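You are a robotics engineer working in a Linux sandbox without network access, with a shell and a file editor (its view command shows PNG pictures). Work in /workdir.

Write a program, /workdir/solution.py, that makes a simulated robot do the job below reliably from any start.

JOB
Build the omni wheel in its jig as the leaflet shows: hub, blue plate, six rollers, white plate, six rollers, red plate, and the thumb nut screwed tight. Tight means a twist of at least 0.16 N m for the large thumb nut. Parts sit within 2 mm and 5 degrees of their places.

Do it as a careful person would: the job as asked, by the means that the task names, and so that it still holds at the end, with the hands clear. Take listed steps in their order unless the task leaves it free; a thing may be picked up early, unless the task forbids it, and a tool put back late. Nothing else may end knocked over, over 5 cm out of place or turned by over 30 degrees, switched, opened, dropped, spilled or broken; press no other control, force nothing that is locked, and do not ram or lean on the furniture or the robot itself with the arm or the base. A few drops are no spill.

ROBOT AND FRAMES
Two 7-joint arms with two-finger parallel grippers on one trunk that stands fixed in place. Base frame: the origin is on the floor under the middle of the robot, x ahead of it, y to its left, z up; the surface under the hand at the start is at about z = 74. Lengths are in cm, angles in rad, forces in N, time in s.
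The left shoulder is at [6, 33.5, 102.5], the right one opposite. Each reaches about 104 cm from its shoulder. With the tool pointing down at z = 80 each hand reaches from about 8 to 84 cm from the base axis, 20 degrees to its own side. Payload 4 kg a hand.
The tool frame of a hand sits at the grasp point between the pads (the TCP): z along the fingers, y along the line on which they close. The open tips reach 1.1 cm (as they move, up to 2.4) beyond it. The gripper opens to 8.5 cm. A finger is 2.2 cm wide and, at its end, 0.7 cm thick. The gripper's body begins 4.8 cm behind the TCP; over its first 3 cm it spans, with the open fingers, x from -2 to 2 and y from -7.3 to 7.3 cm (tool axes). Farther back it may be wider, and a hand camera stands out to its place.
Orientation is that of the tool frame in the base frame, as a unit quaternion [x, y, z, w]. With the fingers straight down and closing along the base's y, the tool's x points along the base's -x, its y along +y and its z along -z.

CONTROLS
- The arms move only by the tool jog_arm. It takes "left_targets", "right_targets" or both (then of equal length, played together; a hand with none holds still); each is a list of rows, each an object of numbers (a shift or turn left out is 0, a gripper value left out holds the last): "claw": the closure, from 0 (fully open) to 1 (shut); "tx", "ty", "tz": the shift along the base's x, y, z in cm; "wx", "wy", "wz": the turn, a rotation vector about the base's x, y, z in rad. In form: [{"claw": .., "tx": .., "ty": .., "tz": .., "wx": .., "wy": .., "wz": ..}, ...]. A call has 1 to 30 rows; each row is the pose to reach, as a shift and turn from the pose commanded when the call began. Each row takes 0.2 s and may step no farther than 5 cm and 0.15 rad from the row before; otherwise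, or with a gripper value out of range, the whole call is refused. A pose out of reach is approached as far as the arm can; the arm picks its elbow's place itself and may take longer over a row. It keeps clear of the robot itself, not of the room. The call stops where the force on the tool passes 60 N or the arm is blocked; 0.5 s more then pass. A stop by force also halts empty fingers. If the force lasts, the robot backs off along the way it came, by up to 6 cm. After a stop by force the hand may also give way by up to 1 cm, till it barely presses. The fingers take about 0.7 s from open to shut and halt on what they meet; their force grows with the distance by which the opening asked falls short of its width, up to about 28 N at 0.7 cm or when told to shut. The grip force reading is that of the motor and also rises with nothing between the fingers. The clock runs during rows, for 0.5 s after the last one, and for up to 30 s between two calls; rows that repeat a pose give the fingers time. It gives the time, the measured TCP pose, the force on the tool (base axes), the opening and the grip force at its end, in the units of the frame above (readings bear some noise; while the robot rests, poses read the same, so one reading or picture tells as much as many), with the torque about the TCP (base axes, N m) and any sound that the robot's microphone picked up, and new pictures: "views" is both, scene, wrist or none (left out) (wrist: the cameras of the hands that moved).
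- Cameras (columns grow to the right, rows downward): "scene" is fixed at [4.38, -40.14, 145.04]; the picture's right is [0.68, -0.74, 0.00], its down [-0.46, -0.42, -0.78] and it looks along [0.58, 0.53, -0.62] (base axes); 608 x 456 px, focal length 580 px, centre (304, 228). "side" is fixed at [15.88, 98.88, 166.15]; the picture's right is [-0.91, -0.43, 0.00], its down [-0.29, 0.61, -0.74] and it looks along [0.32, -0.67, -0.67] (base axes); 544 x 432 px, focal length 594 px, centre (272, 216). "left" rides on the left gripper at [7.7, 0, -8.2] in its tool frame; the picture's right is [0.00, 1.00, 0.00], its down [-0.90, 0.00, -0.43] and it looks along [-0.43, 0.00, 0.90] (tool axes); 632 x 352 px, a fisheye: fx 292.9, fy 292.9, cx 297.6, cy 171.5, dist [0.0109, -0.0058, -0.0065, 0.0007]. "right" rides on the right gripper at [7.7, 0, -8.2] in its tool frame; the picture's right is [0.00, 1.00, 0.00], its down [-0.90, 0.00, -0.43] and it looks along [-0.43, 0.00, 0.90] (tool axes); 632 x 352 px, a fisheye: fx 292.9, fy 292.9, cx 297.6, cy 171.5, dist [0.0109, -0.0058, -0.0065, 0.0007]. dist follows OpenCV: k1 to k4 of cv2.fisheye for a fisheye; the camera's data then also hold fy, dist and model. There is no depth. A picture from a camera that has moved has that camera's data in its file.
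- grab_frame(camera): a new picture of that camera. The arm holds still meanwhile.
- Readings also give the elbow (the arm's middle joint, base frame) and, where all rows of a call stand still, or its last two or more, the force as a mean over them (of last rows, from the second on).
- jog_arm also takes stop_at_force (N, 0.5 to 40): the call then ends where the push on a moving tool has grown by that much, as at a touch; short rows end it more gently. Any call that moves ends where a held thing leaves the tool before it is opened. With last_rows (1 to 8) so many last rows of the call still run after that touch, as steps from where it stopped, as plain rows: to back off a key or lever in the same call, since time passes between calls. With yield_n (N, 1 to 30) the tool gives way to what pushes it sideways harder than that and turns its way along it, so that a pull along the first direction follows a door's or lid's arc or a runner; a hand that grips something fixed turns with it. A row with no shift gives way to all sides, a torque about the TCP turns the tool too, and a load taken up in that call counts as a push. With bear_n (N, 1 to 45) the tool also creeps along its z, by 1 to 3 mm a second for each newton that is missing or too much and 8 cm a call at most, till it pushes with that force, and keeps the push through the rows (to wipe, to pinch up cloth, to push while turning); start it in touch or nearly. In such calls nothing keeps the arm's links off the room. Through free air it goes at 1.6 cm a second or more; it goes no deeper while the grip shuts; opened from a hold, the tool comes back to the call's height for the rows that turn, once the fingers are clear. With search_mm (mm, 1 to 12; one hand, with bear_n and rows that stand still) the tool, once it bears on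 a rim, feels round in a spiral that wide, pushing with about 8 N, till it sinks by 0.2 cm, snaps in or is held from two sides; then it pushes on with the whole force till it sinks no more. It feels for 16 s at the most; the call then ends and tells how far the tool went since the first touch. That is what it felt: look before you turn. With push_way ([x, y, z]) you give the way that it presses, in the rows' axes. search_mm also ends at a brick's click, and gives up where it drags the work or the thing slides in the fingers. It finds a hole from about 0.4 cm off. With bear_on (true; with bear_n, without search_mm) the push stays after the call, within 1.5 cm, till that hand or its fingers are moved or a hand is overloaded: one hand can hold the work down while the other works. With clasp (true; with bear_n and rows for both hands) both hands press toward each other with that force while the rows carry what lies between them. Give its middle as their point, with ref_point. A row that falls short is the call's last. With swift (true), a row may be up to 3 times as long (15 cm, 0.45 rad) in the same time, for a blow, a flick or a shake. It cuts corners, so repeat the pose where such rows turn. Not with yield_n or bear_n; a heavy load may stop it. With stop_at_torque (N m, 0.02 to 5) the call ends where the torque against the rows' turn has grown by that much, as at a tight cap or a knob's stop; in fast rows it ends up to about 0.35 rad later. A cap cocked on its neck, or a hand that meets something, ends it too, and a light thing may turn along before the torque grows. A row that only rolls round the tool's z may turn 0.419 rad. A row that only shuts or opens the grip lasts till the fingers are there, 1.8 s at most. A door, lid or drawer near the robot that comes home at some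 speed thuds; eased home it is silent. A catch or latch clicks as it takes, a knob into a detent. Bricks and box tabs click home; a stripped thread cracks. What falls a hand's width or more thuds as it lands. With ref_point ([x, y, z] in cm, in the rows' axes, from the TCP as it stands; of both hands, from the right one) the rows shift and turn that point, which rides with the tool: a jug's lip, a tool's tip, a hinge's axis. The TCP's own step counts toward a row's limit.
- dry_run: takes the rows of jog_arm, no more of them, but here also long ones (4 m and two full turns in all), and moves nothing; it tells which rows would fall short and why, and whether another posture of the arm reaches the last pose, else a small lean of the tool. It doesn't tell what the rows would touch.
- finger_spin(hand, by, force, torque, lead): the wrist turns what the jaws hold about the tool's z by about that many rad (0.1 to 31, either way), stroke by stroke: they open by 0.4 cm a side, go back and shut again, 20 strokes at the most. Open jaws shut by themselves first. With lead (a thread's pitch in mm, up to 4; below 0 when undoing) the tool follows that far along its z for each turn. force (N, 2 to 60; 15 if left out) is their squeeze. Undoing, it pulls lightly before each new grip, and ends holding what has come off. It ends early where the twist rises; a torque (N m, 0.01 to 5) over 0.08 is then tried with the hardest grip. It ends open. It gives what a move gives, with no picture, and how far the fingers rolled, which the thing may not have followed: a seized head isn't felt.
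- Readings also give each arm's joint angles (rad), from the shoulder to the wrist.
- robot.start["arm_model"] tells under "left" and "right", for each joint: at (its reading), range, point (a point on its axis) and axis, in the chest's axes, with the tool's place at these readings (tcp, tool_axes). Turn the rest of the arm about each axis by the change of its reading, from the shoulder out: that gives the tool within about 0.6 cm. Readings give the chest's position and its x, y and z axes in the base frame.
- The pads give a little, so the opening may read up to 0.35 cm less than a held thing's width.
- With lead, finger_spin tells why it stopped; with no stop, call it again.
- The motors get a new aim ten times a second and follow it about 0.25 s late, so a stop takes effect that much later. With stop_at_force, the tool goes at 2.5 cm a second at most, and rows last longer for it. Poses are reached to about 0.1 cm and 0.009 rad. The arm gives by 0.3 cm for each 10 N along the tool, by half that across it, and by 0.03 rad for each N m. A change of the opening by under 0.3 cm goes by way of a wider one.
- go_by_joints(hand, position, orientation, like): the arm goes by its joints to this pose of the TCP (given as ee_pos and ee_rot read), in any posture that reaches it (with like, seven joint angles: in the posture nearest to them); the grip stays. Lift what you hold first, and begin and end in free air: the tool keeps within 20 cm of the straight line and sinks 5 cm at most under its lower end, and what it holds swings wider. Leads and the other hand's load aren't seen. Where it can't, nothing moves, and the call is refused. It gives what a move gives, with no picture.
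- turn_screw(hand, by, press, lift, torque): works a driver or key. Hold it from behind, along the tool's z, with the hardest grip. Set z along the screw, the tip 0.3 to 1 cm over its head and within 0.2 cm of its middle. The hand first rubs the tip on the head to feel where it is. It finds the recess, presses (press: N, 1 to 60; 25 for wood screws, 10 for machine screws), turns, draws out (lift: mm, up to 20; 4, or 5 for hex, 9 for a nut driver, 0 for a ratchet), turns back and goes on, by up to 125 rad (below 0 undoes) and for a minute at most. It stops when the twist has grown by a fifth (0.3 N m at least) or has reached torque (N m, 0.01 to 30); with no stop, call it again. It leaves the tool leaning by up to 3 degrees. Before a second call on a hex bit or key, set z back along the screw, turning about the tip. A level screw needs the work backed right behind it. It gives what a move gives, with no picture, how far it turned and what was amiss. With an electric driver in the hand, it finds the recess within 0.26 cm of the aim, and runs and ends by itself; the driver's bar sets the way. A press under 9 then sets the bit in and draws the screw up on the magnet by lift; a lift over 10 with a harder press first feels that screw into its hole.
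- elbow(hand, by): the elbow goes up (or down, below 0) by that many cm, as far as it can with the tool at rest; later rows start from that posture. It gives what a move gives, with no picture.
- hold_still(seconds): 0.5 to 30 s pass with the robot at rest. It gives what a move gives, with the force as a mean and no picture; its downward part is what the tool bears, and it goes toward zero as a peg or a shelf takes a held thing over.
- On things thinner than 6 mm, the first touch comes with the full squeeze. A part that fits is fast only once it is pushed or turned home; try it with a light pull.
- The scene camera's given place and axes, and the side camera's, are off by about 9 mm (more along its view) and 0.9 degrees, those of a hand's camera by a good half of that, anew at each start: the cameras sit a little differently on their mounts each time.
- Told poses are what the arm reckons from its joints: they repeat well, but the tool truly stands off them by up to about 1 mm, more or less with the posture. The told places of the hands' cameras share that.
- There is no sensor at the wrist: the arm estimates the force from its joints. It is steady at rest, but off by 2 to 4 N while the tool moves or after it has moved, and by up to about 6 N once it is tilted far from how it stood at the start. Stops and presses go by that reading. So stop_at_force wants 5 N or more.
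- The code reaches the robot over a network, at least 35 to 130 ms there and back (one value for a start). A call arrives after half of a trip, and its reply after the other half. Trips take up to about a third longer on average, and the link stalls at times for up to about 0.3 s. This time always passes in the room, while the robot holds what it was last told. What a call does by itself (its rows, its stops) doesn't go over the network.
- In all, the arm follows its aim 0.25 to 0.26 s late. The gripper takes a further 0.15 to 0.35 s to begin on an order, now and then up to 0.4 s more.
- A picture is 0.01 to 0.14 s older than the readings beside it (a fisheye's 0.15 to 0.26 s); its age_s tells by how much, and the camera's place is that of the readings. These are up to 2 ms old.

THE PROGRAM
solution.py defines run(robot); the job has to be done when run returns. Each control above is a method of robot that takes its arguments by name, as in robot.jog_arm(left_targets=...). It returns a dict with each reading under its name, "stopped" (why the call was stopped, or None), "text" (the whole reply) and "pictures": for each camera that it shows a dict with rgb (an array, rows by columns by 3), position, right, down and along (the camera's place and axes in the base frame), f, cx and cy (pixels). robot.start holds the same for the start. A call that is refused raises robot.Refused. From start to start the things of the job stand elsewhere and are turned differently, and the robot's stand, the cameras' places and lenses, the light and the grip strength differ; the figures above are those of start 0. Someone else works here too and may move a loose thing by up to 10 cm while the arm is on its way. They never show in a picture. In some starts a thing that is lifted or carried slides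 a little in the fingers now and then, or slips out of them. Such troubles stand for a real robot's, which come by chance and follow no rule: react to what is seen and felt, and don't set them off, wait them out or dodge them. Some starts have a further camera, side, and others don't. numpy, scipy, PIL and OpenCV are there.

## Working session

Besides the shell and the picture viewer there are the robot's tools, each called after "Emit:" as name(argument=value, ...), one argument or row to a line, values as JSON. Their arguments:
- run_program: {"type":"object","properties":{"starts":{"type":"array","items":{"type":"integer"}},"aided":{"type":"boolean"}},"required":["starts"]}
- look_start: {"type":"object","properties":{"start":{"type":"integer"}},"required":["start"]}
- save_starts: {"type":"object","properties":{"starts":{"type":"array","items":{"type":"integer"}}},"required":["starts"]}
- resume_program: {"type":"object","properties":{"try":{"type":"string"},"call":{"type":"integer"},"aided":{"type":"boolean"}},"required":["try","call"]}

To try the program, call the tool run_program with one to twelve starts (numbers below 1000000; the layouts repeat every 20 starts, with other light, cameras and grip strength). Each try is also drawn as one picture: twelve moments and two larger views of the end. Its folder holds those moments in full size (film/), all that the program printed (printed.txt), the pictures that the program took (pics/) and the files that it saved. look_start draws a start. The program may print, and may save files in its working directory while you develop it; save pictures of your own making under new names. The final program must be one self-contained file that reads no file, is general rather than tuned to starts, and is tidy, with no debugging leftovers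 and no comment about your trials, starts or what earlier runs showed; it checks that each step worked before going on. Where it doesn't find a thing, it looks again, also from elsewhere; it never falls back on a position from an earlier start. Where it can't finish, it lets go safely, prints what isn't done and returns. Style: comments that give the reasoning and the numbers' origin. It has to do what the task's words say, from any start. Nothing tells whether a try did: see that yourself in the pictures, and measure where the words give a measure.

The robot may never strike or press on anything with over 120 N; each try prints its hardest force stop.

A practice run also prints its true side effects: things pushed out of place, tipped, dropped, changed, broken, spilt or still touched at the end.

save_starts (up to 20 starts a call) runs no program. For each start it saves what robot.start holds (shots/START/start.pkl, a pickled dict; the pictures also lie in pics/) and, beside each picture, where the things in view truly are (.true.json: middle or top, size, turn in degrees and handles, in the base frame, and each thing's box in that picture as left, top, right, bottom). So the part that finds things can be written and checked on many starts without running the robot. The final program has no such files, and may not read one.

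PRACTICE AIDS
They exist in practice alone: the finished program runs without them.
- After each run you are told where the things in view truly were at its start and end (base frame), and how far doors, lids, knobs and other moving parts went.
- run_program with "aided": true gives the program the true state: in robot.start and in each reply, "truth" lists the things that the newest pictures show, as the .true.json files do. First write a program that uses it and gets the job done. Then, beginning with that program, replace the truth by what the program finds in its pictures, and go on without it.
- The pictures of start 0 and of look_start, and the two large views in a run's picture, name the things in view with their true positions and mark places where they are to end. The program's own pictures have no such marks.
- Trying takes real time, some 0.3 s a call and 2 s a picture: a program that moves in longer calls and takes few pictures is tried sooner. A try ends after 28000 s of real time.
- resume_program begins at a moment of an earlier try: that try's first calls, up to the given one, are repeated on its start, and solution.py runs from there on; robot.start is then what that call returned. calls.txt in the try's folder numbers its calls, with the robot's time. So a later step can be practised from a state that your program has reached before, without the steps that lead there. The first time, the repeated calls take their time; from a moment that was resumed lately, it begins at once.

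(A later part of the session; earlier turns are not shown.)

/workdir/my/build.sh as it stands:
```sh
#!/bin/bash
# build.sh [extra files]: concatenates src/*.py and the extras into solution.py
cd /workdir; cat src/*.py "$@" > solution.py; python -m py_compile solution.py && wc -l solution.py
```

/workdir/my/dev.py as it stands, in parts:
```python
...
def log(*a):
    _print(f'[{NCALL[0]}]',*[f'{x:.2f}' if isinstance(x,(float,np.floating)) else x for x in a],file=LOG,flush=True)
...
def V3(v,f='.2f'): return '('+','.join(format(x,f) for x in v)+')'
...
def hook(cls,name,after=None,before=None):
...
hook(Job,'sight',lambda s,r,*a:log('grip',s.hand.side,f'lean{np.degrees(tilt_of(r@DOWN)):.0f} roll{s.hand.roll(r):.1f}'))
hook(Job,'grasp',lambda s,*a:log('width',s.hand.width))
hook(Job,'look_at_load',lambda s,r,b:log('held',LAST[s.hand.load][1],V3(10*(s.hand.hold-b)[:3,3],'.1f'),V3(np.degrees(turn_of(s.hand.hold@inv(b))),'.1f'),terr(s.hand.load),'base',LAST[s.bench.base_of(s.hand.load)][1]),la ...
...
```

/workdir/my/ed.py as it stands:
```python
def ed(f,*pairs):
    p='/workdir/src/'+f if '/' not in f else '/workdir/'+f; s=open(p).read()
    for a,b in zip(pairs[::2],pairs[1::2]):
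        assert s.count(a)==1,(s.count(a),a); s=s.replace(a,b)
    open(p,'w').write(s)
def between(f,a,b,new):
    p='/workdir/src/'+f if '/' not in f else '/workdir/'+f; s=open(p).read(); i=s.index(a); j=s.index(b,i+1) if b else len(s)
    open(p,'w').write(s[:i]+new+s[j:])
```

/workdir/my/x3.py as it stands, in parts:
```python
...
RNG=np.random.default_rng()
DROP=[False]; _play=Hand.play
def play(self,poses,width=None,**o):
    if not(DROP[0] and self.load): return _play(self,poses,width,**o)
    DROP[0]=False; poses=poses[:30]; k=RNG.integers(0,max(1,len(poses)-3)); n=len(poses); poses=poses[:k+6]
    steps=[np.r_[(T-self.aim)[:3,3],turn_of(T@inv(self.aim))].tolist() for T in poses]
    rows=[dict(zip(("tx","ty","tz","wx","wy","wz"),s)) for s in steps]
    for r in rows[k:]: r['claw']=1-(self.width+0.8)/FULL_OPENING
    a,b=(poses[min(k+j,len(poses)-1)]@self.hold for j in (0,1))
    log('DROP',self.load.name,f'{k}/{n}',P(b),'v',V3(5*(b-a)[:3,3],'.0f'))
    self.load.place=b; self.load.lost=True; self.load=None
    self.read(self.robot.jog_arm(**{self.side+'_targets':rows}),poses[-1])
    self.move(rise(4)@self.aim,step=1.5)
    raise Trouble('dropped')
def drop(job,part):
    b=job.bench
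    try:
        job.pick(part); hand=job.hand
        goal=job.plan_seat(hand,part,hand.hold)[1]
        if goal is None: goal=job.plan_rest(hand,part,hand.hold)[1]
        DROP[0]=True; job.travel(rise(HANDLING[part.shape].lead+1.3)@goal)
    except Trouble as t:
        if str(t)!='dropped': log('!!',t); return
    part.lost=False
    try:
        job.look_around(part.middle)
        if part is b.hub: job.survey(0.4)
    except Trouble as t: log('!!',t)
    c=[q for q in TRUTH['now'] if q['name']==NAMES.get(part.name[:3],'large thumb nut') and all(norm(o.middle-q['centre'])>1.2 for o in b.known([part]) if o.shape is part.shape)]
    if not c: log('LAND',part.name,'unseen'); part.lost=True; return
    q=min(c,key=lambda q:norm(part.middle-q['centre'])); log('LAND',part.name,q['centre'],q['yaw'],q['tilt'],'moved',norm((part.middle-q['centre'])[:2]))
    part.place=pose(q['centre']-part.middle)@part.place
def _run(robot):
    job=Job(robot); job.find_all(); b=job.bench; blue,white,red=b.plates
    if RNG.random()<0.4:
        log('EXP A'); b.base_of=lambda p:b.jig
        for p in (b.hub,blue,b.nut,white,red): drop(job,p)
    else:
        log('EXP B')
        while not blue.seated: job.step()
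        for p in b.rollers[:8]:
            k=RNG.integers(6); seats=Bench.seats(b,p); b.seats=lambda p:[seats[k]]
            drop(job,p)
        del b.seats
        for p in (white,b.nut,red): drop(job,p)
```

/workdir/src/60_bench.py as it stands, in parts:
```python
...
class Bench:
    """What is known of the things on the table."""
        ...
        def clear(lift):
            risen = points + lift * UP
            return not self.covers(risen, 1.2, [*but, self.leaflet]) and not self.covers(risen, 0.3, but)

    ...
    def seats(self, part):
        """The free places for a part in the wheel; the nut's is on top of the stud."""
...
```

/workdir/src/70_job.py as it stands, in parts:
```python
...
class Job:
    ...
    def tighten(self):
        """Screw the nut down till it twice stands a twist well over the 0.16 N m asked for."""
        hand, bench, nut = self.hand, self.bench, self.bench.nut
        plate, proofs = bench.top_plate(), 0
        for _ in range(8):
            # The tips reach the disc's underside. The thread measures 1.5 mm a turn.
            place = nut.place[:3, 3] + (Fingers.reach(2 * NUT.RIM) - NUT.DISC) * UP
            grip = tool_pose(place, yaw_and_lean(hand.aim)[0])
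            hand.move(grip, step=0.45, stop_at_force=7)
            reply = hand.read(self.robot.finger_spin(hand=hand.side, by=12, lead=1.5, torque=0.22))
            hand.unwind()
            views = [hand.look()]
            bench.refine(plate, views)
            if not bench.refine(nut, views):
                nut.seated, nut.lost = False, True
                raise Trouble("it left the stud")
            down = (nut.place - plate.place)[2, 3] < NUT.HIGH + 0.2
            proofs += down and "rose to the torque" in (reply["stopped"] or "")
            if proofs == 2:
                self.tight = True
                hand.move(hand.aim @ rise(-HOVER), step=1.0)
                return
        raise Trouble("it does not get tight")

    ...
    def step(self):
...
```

Emit:
run_program(
  starts=[3,4,6,13,14,16,17,19,22,31],
  aided=true,
)

```text
start 3: the program ran to its end; ended at 512 s after 222 calls; force stops 0; side effects: none; picture: runs/009_start3/film.png
truly, at the start (base frame, cm): hex hub middle [45.5, -2.2, 77.2], turned -88.0 degrees; lower plate middle [54.5, 8.4, 76.5], turned -90.0 degrees; roller middle [55.5, -35.8, 76.2], turned -156.0 degrees; roller middle [51.3, -37.7, 76.2], turned -156.0 degrees; roller middle [47.1, -39.5, 76.2], turned -156.0 degrees; roller middle [42.9, -41.4, 76.2], turned -156.0 degrees; roller middle [53.1, -30.3, 76.2], turned -156.0 degrees; roller middle [48.8, -32.2, 76.2], turned -156.0 degrees; middle plate middle [54.5, 22.0, 77.2], turned -90.0 degrees; roller middle [44.6, -34.1, 76.2], turned -156.0 degrees; roller middle [40.4, -35.9, 76.2], turned -156.0 degrees; roller middle [50.6, -24.8, 76.2], turned -156.0 degrees; roller middle [46.4, -26.7, 76.2], turned -156.0 degrees; roller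 middle [42.2, -28.6, 76.2], turned -156.0 degrees; roller middle [38.0, -30.4, 76.2], turned -156.0 degrees; upper plate middle [67.5, 8.3, 76.4], turned -90.0 degrees
truly, at the end (base frame, cm): hex hub middle [54.5, -10.0, 77.7], turned -90.0 degrees; lower plate middle [54.5, -10.0, 76.3], turned -91.0 degrees; roller middle [50.1, -7.4, 76.5], turned -31.0 degrees; roller middle [58.9, -12.7, 76.5], turned 149.0 degrees; roller middle [54.6, -4.9, 76.6], turned 90.0 degrees; roller middle [41.7, 7.4, 75.1], turned 109.0 degrees; roller middle [52.5, -9.2, 77.9], turned 145.0 degrees; roller middle [53.2, -1.4, 75.2], turned 93.0 degrees; middle plate middle [54.5, -10.0, 80.0], turned -90.0 degrees; roller middle [54.4, -15.2, 76.5], turned -90.0 degrees; roller middle [55.1, -3.0, 75.5], turned -66.0 degrees; roller middle [50.6, -24.8, 76.2], turned -156.0 degrees; roller middle [46.4, -26.7, 76.2], turned -156.0 degrees; roller middle [42.2, -28.6, 76.2], turned -156.0 degrees; roller middle [38.0, -30.4, 76.2], turned -156.0 degrees; upper plate middle [68.0, 7.1, 76.4], turned -87.0 degrees

start 4: the program ran to its end; ended at 282 s after 125 calls; force stops 0; side effects: none; picture: runs/009_start4/film.png
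truly, at the start (base frame, cm): hex hub middle [32.3, 16.4, 77.2], turned 34.0 degrees; lower plate middle [52.8, 17.7, 76.5], turned -90.0 degrees; roller middle [63.9, -26.3, 76.2], turned -171.0 degrees; roller middle [59.4, -27.1, 76.2], turned -171.0 degrees; roller middle [54.9, -27.8, 76.2], turned -171.0 degrees; roller middle [50.3, -28.6, 76.2], turned -171.0 degrees; roller middle [63.0, -20.4, 76.2], turned -171.0 degrees; roller middle [58.4, -21.2, 76.2], turned -171.0 degrees; middle plate middle [52.8, 31.3, 77.2], turned -90.0 degrees; roller middle [53.9, -21.9, 76.2], turned -171.0 degrees; roller middle [49.4, -22.6, 76.2], turned -171.0 degrees; roller middle [62.0, -14.5, 76.2], turned -171.0 degrees; roller middle [57.5, -15.2, 76.2], turned -171.0 degrees; roller middle [52.9, -16.0, 76.2], turned -171.0 degrees; roller middle [48.4, -16.7, 76.2], turned -171.0 degrees; upper plate middle [65.8, 17.7, 76.4], turned -90.0 degrees
truly, at the end (base frame, cm): hex hub middle [54.5, 0.0, 77.7], turned 30.0 degrees; lower plate middle [54.5, 0.0, 76.3], turned -90.0 degrees; roller middle [63.9, -26.3, 76.2], turned -171.0 degrees; roller middle [59.4, -27.1, 76.2], turned -171.0 degrees; roller middle [54.9, -27.8, 76.2], turned -171.0 degrees; roller middle [50.3, -28.6, 76.2], turned -171.0 degrees; roller middle [63.0, -20.4, 76.2], turned -171.0 degrees; roller middle [58.4, -21.2, 76.2], turned -171.0 degrees; middle plate middle [53.6, 6.1, 77.8], turned -74.0 degrees; roller middle [53.9, -21.9, 76.2], turned -171.0 degrees; roller middle [49.4, -22.6, 76.2], turned -171.0 degrees; roller middle [62.0, -14.5, 76.2], turned -171.0 degrees; roller middle [57.5, -15.2, 76.2], turned -171.0 degrees; roller middle [52.9, -16.0, 76.2], turned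 -171.0 degrees; roller middle [48.4, -16.7, 76.2], turned -171.0 degrees; upper plate middle [65.8, 17.7, 76.4], turned -90.0 degrees

start 6: the program ran to its end; ended at 474 s after 200 calls; force stops 0; side effects: none; picture: runs/009_start6/film.png
truly, at the start (base frame, cm): hex hub middle [69.0, 4.4, 77.2], turned 100.0 degrees; lower plate middle [59.0, 18.1, 76.5], turned -91.0 degrees; roller middle [57.9, -28.5, 76.2], turned 179.0 degrees; roller middle [53.3, -28.3, 76.2], turned 179.0 degrees; roller middle [48.7, -28.2, 76.2], turned 179.0 degrees; roller middle [44.1, -28.1, 76.2], turned 179.0 degrees; roller middle [58.0, -22.5, 76.2], turned 179.0 degrees; roller middle [53.4, -22.3, 76.2], turned 179.0 degrees; middle plate middle [59.3, 31.7, 77.2], turned -91.0 degrees; roller middle [48.8, -22.2, 76.2], turned 179.0 degrees; roller middle [44.2, -22.1, 76.2], turned 179.0 degrees; roller middle [58.2, -16.5, 76.2], turned 179.0 degrees; roller middle [53.6, -16.3, 76.2], turned 179.0 degrees; roller middle [49.0, -16.2, 76.2], turned 179.0 degrees; roller middle [44.4, -16.1, 76.2], turned 179.0 degrees; upper plate middle [72.0, 17.8, 76.4], turned -91.0 degrees
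truly, at the end (base frame, cm): hex hub middle [65.9, -5.7, 77.3], turned 102.0 degrees; lower plate middle [65.9, -5.6, 76.0], turned -78.0 degrees; roller middle [69.7, -2.3, 76.8], turned -162.0 degrees; roller middle [66.9, -10.7, 75.7], turned 103.0 degrees; roller middle [64.9, -0.6, 76.8], turned -82.0 degrees; roller middle [60.5, -11.9, 75.1], turned -87.0 degrees; roller middle [61.1, -4.1, 76.5], turned -177.0 degrees; roller middle [62.0, -9.0, 75.7], turned 45.0 degrees; middle plate middle [66.0, -5.7, 79.3], turned -78.0 degrees; roller middle [40.2, 1.9, 75.1], turned 152.0 degrees; roller middle [63.2, -7.8, 77.2], turned -132.0 degrees; roller middle [58.1, -16.5, 76.2], turned 179.0 degrees; roller middle [53.5, -16.3, 76.2], turned 179.0 degrees; roller middle [49.0, -16.2, 76.2], turned 179.0 degrees; roller middle [44.4, -16.1, 76.2], turned 179.0 degrees; upper plate middle [72.0, 17.8, 76.4], turned -91.0 degrees

start 13: the program ran to its end; ended at 188 s after 90 calls; force stops 1, the hardest at 60 N; side effects: none; picture: runs/009_start13/film.png
truly, at the start (base frame, cm): hex hub middle [59.8, 5.9, 77.6], turned -173.0 degrees; lower plate middle [57.2, 21.9, 76.5], turned -88.0 degrees; roller middle [63.7, -28.2, 76.2], turned 160.0 degrees; roller middle [59.4, -26.6, 76.2], turned 160.0 degrees; roller middle [55.1, -25.0, 76.2], turned 160.0 degrees; roller middle [50.8, -23.4, 76.2], turned 160.0 degrees; roller middle [65.8, -22.5, 76.2], turned 160.0 degrees; roller middle [61.5, -20.9, 76.2], turned 160.0 degrees; middle plate middle [56.8, 35.5, 77.2], turned -88.0 degrees; roller middle [57.2, -19.3, 76.2], turned 160.0 degrees; roller middle [52.8, -17.8, 76.2], turned 160.0 degrees; roller middle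 [67.9, -16.9, 76.2], turned 160.0 degrees; roller middle [63.5, -15.3, 76.2], turned 160.0 degrees; roller middle [59.2, -13.7, 76.2], turned 160.0 degrees; roller middle [54.9, -12.1, 76.2], turned 160.0 degrees; upper plate middle [70.2, 22.3, 76.4], turned -88.0 degrees
truly, at the end (base frame, cm): hex hub middle [50.4, 6.9, 75.4], turned -121.0 degrees; lower plate middle [57.5, 23.3, 76.7], turned -90.0 degrees; roller middle [63.7, -28.2, 76.2], turned 160.0 degrees; roller middle [59.4, -26.6, 76.2], turned 160.0 degrees; roller middle [55.1, -25.0, 76.2], turned 160.0 degrees; roller middle [50.8, -23.4, 76.2], turned 160.0 degrees; roller middle [65.8, -22.5, 76.2], turned 160.0 degrees; roller middle [61.5, -20.9, 76.2], turned 160.0 degrees; middle plate middle [56.8, 35.5, 77.2], turned -88.0 degrees; roller middle [57.2, -19.3, 76.2], turned 160.0 degrees; roller middle [52.8, -17.8, 76.2], turned 160.0 degrees; roller middle [67.9, -16.9, 76.2], turned 160.0 degrees; roller middle [63.5, -15.3, 76.2], turned 160.0 degrees; roller middle [59.2, -13.7, 76.2], turned 160.0 degrees; roller middle [54.9, -12.1, 76.2], turned 160.0 degrees; upper plate middle [58.9, -1.6, 76.7], turned -88.0 degrees

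start 14: the program ran to its end; ended at 259 s after 108 calls; force stops 0; side effects: omni nut on the floor; picture: runs/009_start14/film.png
truly, at the start (base frame, cm): hex hub middle [72.0, 1.0, 77.2], turned 28.0 degrees; lower plate middle [55.1, 19.1, 76.5], turned -87.0 degrees; roller middle [57.3, -28.1, 76.2], turned 169.0 degrees; roller middle [52.7, -27.2, 76.2], turned 169.0 degrees; roller middle [48.2, -26.4, 76.2], turned 169.0 degrees; roller middle [43.7, -25.6, 76.2], turned 169.0 degrees; roller middle [58.4, -22.2, 76.2], turned 169.0 degrees; roller middle [53.8, -21.3, 76.2], turned 169.0 degrees; middle plate middle [54.4, 32.7, 77.2], turned -87.0 degrees; roller middle [49.3, -20.5, 76.2], turned 169.0 degrees; roller middle [44.8, -19.7, 76.2], turned 169.0 degrees; roller middle [59.5, -16.3, 76.2], turned 169.0 degrees; roller middle [54.9, -15.4, 76.2], turned 169.0 degrees; roller middle [50.4, -14.6, 76.2], turned 169.0 degrees; roller middle [45.9, -13.8, 76.2], turned 169.0 degrees; upper plate middle [68.1, 19.8, 76.4], turned -87.0 degrees
truly, at the end (base frame, cm): hex hub middle [61.9, -4.1, 76.4], turned 11.0 degrees; lower plate middle [64.1, 7.3, 75.5], turned -96.0 degrees; roller middle [57.3, -28.1, 76.2], turned 169.0 degrees; roller middle [52.7, -27.2, 76.2], turned 169.0 degrees; roller middle [48.2, -26.4, 76.2], turned 169.0 degrees; roller middle [43.7, -25.6, 76.2], turned 169.0 degrees; roller middle [58.4, -22.2, 76.2], turned 169.0 degrees; roller middle [53.8, -21.3, 76.2], turned 169.0 degrees; middle plate middle [55.7, 4.2, 76.9], turned -50.0 degrees; roller middle [49.3, -20.5, 76.2], turned 169.0 degrees; roller middle [44.8, -19.7, 76.2], turned 169.0 degrees; roller middle [59.5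, -16.3, 76.2], turned 169.0 degrees; roller middle [54.9, -15.4, 76.2], turned 169.0 degrees; roller middle [50.4, -14.6, 76.2], turned 169.0 degrees; roller middle [45.9, -13.8, 76.2], turned 169.0 degrees; upper plate middle [68.1, 19.8, 76.4], turned -87.0 degrees

start 16: the program ran to its end; ended at 610 s after 239 calls; force stops 0; side effects: none; picture: runs/009_start16/film.png
truly, at the start (base frame, cm): hex hub middle [49.4, 4.6, 77.2], turned -81.0 degrees; lower plate middle [58.1, 24.7, 76.5], turned -93.0 degrees; roller middle [59.1, -22.6, 76.2], turned 170.0 degrees; roller middle [54.6, -21.8, 76.2], turned 170.0 degrees; roller middle [50.1, -21.0, 76.2], turned 170.0 degrees; roller middle [45.6, -20.1, 76.2], turned 170.0 degrees; roller middle [60.2, -16.7, 76.2], turned 170.0 degrees; roller middle [55.7, -15.9, 76.2], turned 170.0 degrees; middle plate middle [58.8, 38.3, 77.2], turned -93.0 degrees; roller middle [51.2, -15.1, 76.2], turned 170.0 degrees; roller middle [46.7, -14.2, 76.2], turned 170.0 degrees; roller middle [61.3, -10.8, 76.2], turned 170.0 degrees; roller middle [56.8, -10.0, 76.2], turned 170.0 degrees; roller middle [52.3, -9.2, 76.2], turned 170.0 degrees; roller middle [47.8, -8.3, 76.2], turned 170.0 degrees; upper plate middle [71.1, 24.0, 76.4], turned -93.0 degrees
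truly, at the end (base frame, cm): hex hub middle [59.5, 5.0, 77.7], turned -90.0 degrees; lower plate middle [59.5, 5.0, 76.3], turned -89.0 degrees; roller middle [63.9, 7.7, 76.5], turned -149.0 degrees; roller middle [59.6, -0.2, 76.6], turned 92.0 degrees; roller middle [78.2, 7.7, 75.1], turned -11.0 degrees; roller middle [64.2, 7.5, 78.6], turned 166.0 degrees; roller middle [62.3, -4.3, 75.1], turned 14.0 degrees; roller middle [55.0, 7.4, 76.6], turned 151.0 degrees; middle plate middle [59.5, 5.0, 80.1], turned -90.0 degrees; roller middle [64.0, 2.6, 76.5], turned -31.0 degrees; roller middle [55.3, 7.5, 78.7], turned 139.0 degrees; roller middle [61.3, -10.9, 76.2], turned 169.0 degrees; roller middle [56.8, -10.0, 76.2], turned 169.0 degrees; roller middle [52.3, -9.2, 76.2], turned 169.0 degrees; roller middle [47.8, -8.3, 76.2], turned 169.0 degrees; upper plate middle [71.5, 22.6, 76.4], turned -90.0 degrees

start 17: the program ran to its end; ended at 528 s after 216 calls; force stops 0; side effects: none; picture: runs/009_start17/film.png
truly, at the start (base frame, cm): hex hub middle [49.8, -1.5, 77.2], turned 100.0 degrees; lower plate middle [57.6, 21.9, 76.5], turned -88.0 degrees; roller middle [62.9, -33.6, 76.2], turned 144.0 degrees; roller middle [59.1, -30.9, 76.2], turned 144.0 degrees; roller middle [55.4, -28.2, 76.2], turned 144.0 degrees; roller middle [51.7, -25.5, 76.2], turned 144.0 degrees; roller middle [66.4, -28.8, 76.2], turned 144.0 degrees; roller middle [62.7, -26.1, 76.2], turned 144.0 degrees; middle plate middle [57.2, 35.5, 77.2], turned -88.0 degrees; roller middle [59.0, -23.4, 76.2], turned 144.0 degrees; roller middle [55.3, -20.6, 76.2], turned 144.0 degrees; roller middle [69.9, -23.9, 76.2], turned 144.0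 degrees; roller middle [66.2, -21.2, 76.2], turned 144.0 degrees; roller middle [62.5, -18.5, 76.2], turned 144.0 degrees; roller middle [58.8, -15.8, 76.2], turned 144.0 degrees; upper plate middle [70.6, 22.4, 76.4], turned -88.0 degrees
truly, at the end (base frame, cm): hex hub middle [54.0, -8.8, 77.4], turned 90.0 degrees; lower plate middle [54.1, -8.4, 76.1], turned -91.0 degrees; roller middle [53.9, -13.2, 75.1], turned -26.0 degrees; roller middle [54.2, -3.5, 77.3], turned 83.0 degrees; roller middle [58.5, -11.2, 76.3], turned 109.0 degrees; roller middle [49.7, -5.9, 76.3], turned 109.0 degrees; roller middle [52.2, -7.6, 77.6], turned -72.0 degrees; roller middle [53.2, -4.6, 75.1], turned 126.0 degrees; middle plate middle [53.7, -9.4, 79.6], turned -90.0 degrees; roller middle [58.6, -6.1, 77.3], turned -150.0 degrees; roller middle [68.9, -15.8, 75.1], turned 108.0 degrees; roller middle [70.0, -24.0, 76.2], turned 144.0 degrees; roller middle [66.3, -21.3, 76.2], turned 144.0 degrees; roller middle [62.5, -18.6, 76.2], turned 144.0 degrees; roller middle [58.8, -15.9, 76.2], turned 144.0 degrees; upper plate middle [62.7, 0.8, 76.2], turned -96.0 degrees

start 19: the program ran to its end; ended at 381 s after 163 calls; force stops 0; side effects: none; picture: runs/009_start19/film.png
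truly, at the start (base frame, cm): hex hub middle [69.2, -3.0, 77.2], turned 175.0 degrees; lower plate middle [57.8, 12.7, 76.5], turned -90.0 degrees; roller middle [65.8, -35.2, 76.2], turned 174.0 degrees; roller middle [61.2, -34.8, 76.2], turned 174.0 degrees; roller middle [56.7, -34.3, 76.2], turned 174.0 degrees; roller middle [52.1, -33.9, 76.2], turned 174.0 degrees; roller middle [66.4, -29.3, 76.2], turned 174.0 degrees; roller middle [61.8, -28.8, 76.2], turned 174.0 degrees; middle plate middle [57.8, 26.3, 77.2], turned -90.0 degrees; roller middle [57.2, -28.4, 76.2], turned 174.0 degrees; roller middle [52.7, -27.9, 76.2], turned 174.0 degrees; roller middle [67.0, -23.3, 76.2], turned 174.0 degrees; roller middle [62.4, -22.8, 76.2], turned 174.0 degrees; roller middle [57.8, -22.4, 76.2], turned 174.0 degrees; roller middle [53.3, -21.9, 76.2], turned 174.0 degrees; upper plate middle [70.8, 12.7, 76.4], turned -90.0 degrees
truly, at the end (base frame, cm): hex hub middle [59.5, -5.0, 77.7], turned 90.0 degrees; lower plate middle [59.5, -5.0, 76.3], turned -90.0 degrees; roller middle [65.8, -35.2, 76.2], turned 174.0 degrees; roller middle [61.2, -34.8, 76.2], turned 174.0 degrees; roller middle [56.7, -34.3, 76.2], turned 174.0 degrees; roller middle [52.1, -33.9, 76.2], turned 174.0 degrees; roller middle [66.4, -29.3, 76.2], turned 174.0 degrees; roller middle [61.8, -28.8, 76.2], turned 174.0 degrees; middle plate middle [59.5, -5.0, 78.0], turned -90.0 degrees; roller middle [57.2, -28.4, 76.2], turned 174.0 degrees; roller middle [52.7, -27.9, 76.2], turned 174.0 degrees; roller middle [67.0, -23.3, 76.2], turned 174.0 degrees; roller middle [62.4, -22.8, 76.2], turned 174.0 degrees; roller middle [57.8, -22.4, 76.2], turned 174.0 degrees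; roller middle [53.3, -21.9, 76.2], turned 174.0 degrees; upper plate middle [70.8, 12.7, 76.4], turned -90.0 degrees

start 22: the program ran to its end; ended at 315 s after 138 calls; force stops 0; side effects: none; picture: runs/009_start22/film.png
truly, at the start (base frame, cm): hex hub middle [51.7, 11.2, 77.2], turned 145.0 degrees; lower plate middle [62.8, 17.7, 76.5], turned -90.0 degrees; roller middle [60.3, -29.1, 76.2], turned 145.0 degrees; roller middle [56.6, -26.4, 76.2], turned 145.0 degrees; roller middle [52.8, -23.7, 76.2], turned 145.0 degrees; roller middle [49.1, -21.1, 76.2], turned 145.0 degrees; roller middle [63.8, -24.2, 76.2], turned 145.0 degrees; roller middle [60.1, -21.5, 76.2], turned 145.0 degrees; middle plate middle [62.8, 31.3, 77.2], turned -90.0 degrees; roller middle [56.3, -18.8, 76.2], turned 145.0 degrees; roller middle [52.6, -16.2, 76.2], turned 145.0 degrees; roller middle [67.3, -19.3, 76.2], turned 145.0 degrees; roller middle [63.5, -16.6, 76.2], turned 145.0 degrees; roller middle [59.8, -14.0, 76.2], turned 145.0 degrees; roller middle [56.0, -11.3, 76.2], turned 145.0 degrees; upper plate middle [75.8, 17.7, 76.4], turned -90.0 degrees
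truly, at the end (base frame, cm): hex hub middle [62.8, 5.3, 76.3], turned -90.0 degrees; lower plate middle [63.5, -2.0, 76.9], turned -85.0 degrees; roller middle [60.3, -29.1, 76.2], turned 145.0 degrees; roller middle [56.6, -26.4, 76.2], turned 145.0 degrees; roller middle [52.8, -23.7, 76.2], turned 145.0 degrees; roller middle [49.1, -21.1, 76.2], turned 145.0 degrees; roller middle [63.8, -24.2, 76.2], turned 145.0 degrees; roller middle [60.1, -21.5, 76.2], turned 145.0 degrees; middle plate middle [70.1, -6.8, 76.7], turned -88.0 degrees; roller middle [56.3, -18.8, 76.2], turned 145.0 degrees; roller middle [52.6, -16.2, 76.2], turned 145.0 degrees; roller middle [67.3, -19.3, 76.2], turned 145.0 degrees; roller middle [63.5, -16.6, 76.2], turned 145.0 degrees; roller middle [59.8, -14.0, 76.2], turned 145.0 degrees; roller middle [56.0, -11.3, 76.2], turned 145.0 degrees; upper plate middle [75.8, 17.7, 76.4], turned -90.0 degrees

start 31: the program crashed; ended at 141 s after 64 calls; force stops 0; side effects: none; picture: runs/009_start31/film.png
truly, at the start (base frame, cm): hex hub middle [75.8, -3.4, 77.2], turned 90.0 degrees; lower plate middle [54.2, 17.6, 76.5], turned -105.0 degrees; roller middle [66.4, -35.8, 76.2], turned 166.0 degrees; roller middle [61.9, -34.7, 76.2], turned 166.0 degrees; roller middle [57.4, -33.6, 76.2], turned 166.0 degrees; roller middle [53.0, -32.4, 76.2], turned 166.0 degrees; roller middle [67.8, -29.9, 76.2], turned 166.0 degrees; roller middle [63.4, -28.8, 76.2], turned 166.0 degrees; middle plate middle [57.6, 30.7, 77.2], turned -105.0 degrees; roller middle [58.9, -27.7, 76.2], turned 166.0 degrees; roller middle [54.4, -26.6, 76.2], turned 166.0 degrees; roller middle [69.3, -24.1, 76.2],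 turned 166.0 degrees; roller middle [64.8, -23.0, 76.2], turned 166.0 degrees; roller middle [60.3, -21.9, 76.2], turned 166.0 degrees; roller middle [55.9, -20.8, 76.2], turned 166.0 degrees; upper plate middle [66.8, 14.3, 76.4], turned -105.0 degrees
truly, at the end (base frame, cm): hex hub middle [64.5, -4.9, 77.7], turned 90.0 degrees; lower plate middle [54.3, 17.4, 76.5], turned -105.0 degrees; roller middle [66.4, -35.8, 76.2], turned 166.0 degrees; roller middle [61.9, -34.7, 76.2], turned 166.0 degrees; roller middle [57.4, -33.6, 76.2], turned 166.0 degrees; roller middle [53.0, -32.4, 76.2], turned 166.0 degrees; roller middle [67.8, -29.9, 76.2], turned 166.0 degrees; roller middle [63.4, -28.8, 76.2], turned 166.0 degrees; middle plate middle [57.6, 30.7, 77.2], turned -105.0 degrees; roller middle [58.9, -27.7, 76.2], turned 166.0 degrees; roller middle [54.4, -26.6, 76.2], turned 166.0 degrees; roller middle [69.3, -24.1, 76.2], turned 166.0 degrees; roller middle [64.8, -23.0, 76.2], turned 166.0 degrees; roller middle [60.3, -21.9, 76.2], turned 166.0 degrees; roller middle [55.9, -20.8, 76.2], turned 166.0 degrees; upper plate middle [66.8, 14.3, 76.4], turned -105.0 degrees
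Traceback (most recent call last):
  File "solution.py", line 1490, in run
    try: _run(Spy(robot))
         ~~~~^^^^^^^^^^^^
  File "solution.py", line 1534, in _run
    while not blue.seated: job.step()
                           ~~~~~~~~^^
  File "solution.py", line 1466, in g
    r=f(self,*a,**k)
  File "solution.py", line 1395, in step
    self.pick(part)
    ~~~~~~~~~^^^^^^
  File "solution.py", line 1258, in pick
    self.grasp(part, grip)
    ~~~~~~~~~~^^^^^^^^^^^^
  File "solution.py", line 1466, in g
    r=f(self,*a,**k)
  File "solution.py", line 1254, in grasp
    raise Trouble("the grip missed")
<run_path>.Trouble: the grip missed
```

```bash
cd /workdir
for i in 3 4 6 13 14 16 17 19 22 31; do echo "-- $i"; grep -E 'DROP|LAND|!!|EXP|check|heard|blocked|passed|left the' runs/009_start$i/log.txt | sed -E 's/roller/r/; s/ plate//; s/([0-9]\.[0-9])[0-9]/\1/g' | awk '/DROP/{printf "%s ",$0;next} /LAND/{$1="";$2="->";$3="";print;next} {print}' | uniq -f1 | cut -c1-130; done; tail -8 runs/009_start31/log.txt | cut -c1-150
```

```text
-- 3
[17] EXP B
[33] check hub True 0.7 (-0.4,0.1,0.9)mm(-0.0,0.0,0.6) err(0,0,0) tt0 twist0.0
[51] check blue True 0.9 (-0.6,0.4,0.6)mm(0.0,0.1,-0.0) err(1,0,0) tt0 twist-0.0
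 ->  1 [50.0, -7.4, 76.5] -30.0 90 moved 0.2
 ->  2 [59.0, -12.5, 76.5] 150.0 90 moved 0.2
 ->  3 [54.5, -4.9, 76.5] -89.0 90 moved 0.1
 ->  4 [50.0, -7.4, 76.5] -29.0 90 moved 0.1
 ->  5 [52.5, -9.2, 77.9] 145.0 90 moved 3.1
 ->  6 [52.5, -9.2, 77.9] 146.0 90 moved 4.6
 ->  7 [54.6, -15.1, 76.5] -89.0 90 moved 0.2
 ->  8 [52.5, -9.2, 77.9] 145.0 90 moved 4.8
 ->  [54.5, -10.1, 80.0] -90.0 3 moved 0.2
[200] !! it slipped out of the fingers
[222] !! the grip missed
-- 4
[17] EXP A
 ->  [54.5, 0.0, 77.7] 29.0 0 moved 41.3
 ->  [54.5, 0.0, 76.3] -91.0 0 moved 0.1
[89] !! it slipped out of the fingers
 ->  [53.6, 6.1, 77.8] -74.0 25 moved 6.3
[125] !! it slipped out of the fingers
-- 6
[17] EXP B
[38] check hub True 0.7 (-0.8,-0.3,1.4)mm(0.1,-0.5,0.3) err(-1,1,-0) tt0 twist0.0
[58] check blue True 0.9 (-0.1,-0.3,0.6)mm(0.1,0.2,-0.0) err(-0,1,-0) tt0 twist-0.2
 ->  1 [64.0, 2.6, 76.5] -150.0 90 moved 2.5
 ->  2 [59.6, -5.1, 76.5] -90.0 90 moved 0.1
 ->  3 [59.6, 5.3, 76.8] -96.0 97 moved 0.3
 ->  4 [59.6, -5.2, 76.5] 90.0 90 moved 0.2
 ->  5 [55.1, 2.6, 76.5] 151.0 90 moved 0.1
 ->  6 [55.1, -2.6, 76.5] -150.0 90 moved 0.2
 ->  7 [55.1, -2.6, 76.5] 30.0 90 moved 0.2
 ->  8 [56.5, -1.5, 77.7] -141.0 92 moved 1.9
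 ->  [59.6, 0.0, 79.7] -90.0 3 moved 0.1
[174] !! the arm fell short
[189]    > jog_arm heard: thud
[200] !! it slipped out of the fingers
-- 13
[17] EXP A
 ->  [59.7, -0.6, 78.1] -150.0 13 moved 22.3
[59]    > jog_arm stopped in row 3 (left hand): the held thing left the tool
[62] !! the grip missed
[70] !! the arm fell short
[71]    > jog_arm stops so far: 1, the hardest at 60 N stopped in row 5 (left hand): the force on the tool passed its limit at 60 
[71] !! stopped in row 5 (left hand): the force on the tool passed its limit at 60 N (the readings are from after the stop); the c
 ->  [58.9, -1.6, 76.7] -88.0 13 moved 1.7
-- 14
[17] EXP A
 ->  [59.1, 0.7, 78.1] 28.0 17 moved 21.6
 ->  [60.1, 6.3, 75.7] -90.0 12 moved 6.4
[70] !! the arm fell short
 ->  [55.7, 4.2, 76.9] -50.0 17 moved 5.6
[97]    > jog_arm heard: thud, thud, thud
[108] !! it slipped out of the fingers
-- 16
[17] EXP B
[41] check hub True 0.7 (-0.7,0.9,1.9)mm(-0.1,0.2,0.1) err(-0,-1,-1) tt0 twist0.0
[56] check blue True 0.9 (-0.9,-0.8,1.2)mm(-0.2,0.3,0.0) err(-0,-0,-1) tt0 twist-0.0
 ->  1 [64.0, 7.5, 76.5] -150.0 90 moved 5.2
 ->  2 [59.4, -0.1, 76.5] -91.0 90 moved 0.1
 ->  3 [59.4, -0.1, 76.5] -91.0 90 moved 4.6
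 ->  4 [64.3, 7.3, 78.6] -172.0 97 moved 5.2
 ->  5 [59.4, -0.2, 76.5] 90.0 90 moved 0.2
 ->  6 [55.0, 7.6, 76.5] 149.0 90 moved 0.2
 ->  7 [64.2, 7.2, 78.6] -176.0 97 moved 6.4
 ->  8 [55.2, 7.7, 78.6] 173.0 83 moved 0.2
 ->  [59.5, 4.9, 80.1] -92.0 4 moved 0.1
[213] !! it does not stay where it is seen
[239] !! it slipped out of the fingers
-- 17
[17] EXP B
[42] check hub True 0.7 (0.4,1.1,0.6)mm(1.2,-0.6,0.2) err(-1,-1,-1) tt0 twist0.0
[68] check blue True 0.9 (0.3,0.2,1.3)mm(0.1,-0.2,0.0) err(-1,-1,-1) tt0 twist-0.1
 ->  1 [59.5, -4.5, 76.3] -19.0 146 moved 0.7
 ->  2 [59.8, 5.1, 77.2] 44.0 109 moved 0.1
 ->  3 [64.0, -2.6, 76.5] -30.0 90 moved 0.2
 ->  4 [55.0, 2.5, 76.5] -30.0 90 moved 0.1
 ->  5 [57.8, 1.2, 77.9] -29.0 90 moved 2.9
 ->  6 [57.8, 1.2, 77.9] -28.0 90 moved 4.7
 ->  7 [57.8, 1.2, 77.9] -29.0 90 moved 4.5
 ->  8 [64.0, -2.6, 76.5] 150.0 90 moved 0.0
 ->  [59.6, 0.0, 80.0] -90.0 3 moved 0.2
[203] !! it slipped out of the fingers
 ->  [62.7, 0.8, 76.2] -96.0 0 moved 3.4
-- 19
[17] EXP A
 ->  [59.5, -5.0, 77.7] 90.0 0 moved 39.4
 ->  [59.5, -5.0, 76.3] -90.0 0 moved 0.1
[124] !! it does not stay where it is seen
 ->  [59.5, -5.0, 78.0] -90.0 0 moved 0.2
[163] !! it slipped out of the fingers
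-- 22
[17] EXP A
 ->  [62.9, 5.3, 76.3] -84.0 121 moved 24.9
 ->  [63.1, -1.0, 77.0] -86.0 19 moved 1.6
[70] !! no hand can get at it
 ->  [70.1, -6.8, 76.7] -88.0 15 moved 10.1
[138] !! it does not stay where it is seen
-- 31
[33] EXP B
[49] check hub True 0.7 (-0.9,0.6,0.5)mm(0.2,0.3,0.3) err(0,0,-0) tt0 twist0.0
[42] held 0.70 (-0.7,-0.1,0.5) (-0.1,0.1,0.0) err(0,1,-0) tt0 base 0.99
[45]    > jog_arm the right tool went since the first touch: [-0.06, -0.04, -0.69] stopped in row 3 (right hand): it sank and bears again, or is held 
[46] insert True (-0.3,-0.5,0.2) lean12
[49] check hub True 0.75 (-0.9,0.6,0.5)mm(0.2,0.3,0.3) err(0,0,-0) tt0 twist0.0
[49] == ['blue plate'] 118s
[54] refine blue plate 0.98 (54.10,17.54,77.06) y15.3 t0.2 err(-1,-1,1) tt0
[54] grip left lean0 roll1.1
[64] cpu 16.16 pics 20
```

```bash
cd /workdir/my && python - <<'E'
from ed import *
ed('my/x3.py','def drop(job,part):','Hand.play=play\ndef drop(job,part):',"if str(t)!='dropped': log('!!',t); return","DROP[0]=False\n        if str(t)!='dropped': log('!!',t); return",
"while not blue.seated: job.step()","""for _ in range(8):
            try:
                if not blue.seated: job.step()
            except Trouble as t: log('!!',t)""","b.rollers[:8]","b.rollers[:10]","RNG.random()<0.4","RNG.random()<0.5",
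"k=RNG.integers(6); seats=Bench.seats(b,p);","k=b.rollers.index(p)%6; seats=Bench.seats(b,p);")
ed('my/dev.py',"hook(Job,'grasp',lambda s,*a:log('width',s.hand.width))","""hook(Hand,'shut',lambda s,*a:log('width',s.width))
SET=[]
hook(Hand,'read',lambda s,*a,**k:SET.append((s.tool,s.aim)))
def _s0(s,g,*a): SET.clear(); SET.append((s.tool,s.aim))
hook(Hand,'settle',lambda s,r,b,g,*a:log('settle',*[V3(10*(T-g)[:3,3],'.1f')+'a'+V3(10*(A-g)[:3,3],'.1f') for T,A in SET]),_s0)""")
E
./build.sh my/dev.py my/x3.py
```

```text
1548 solution.py
```

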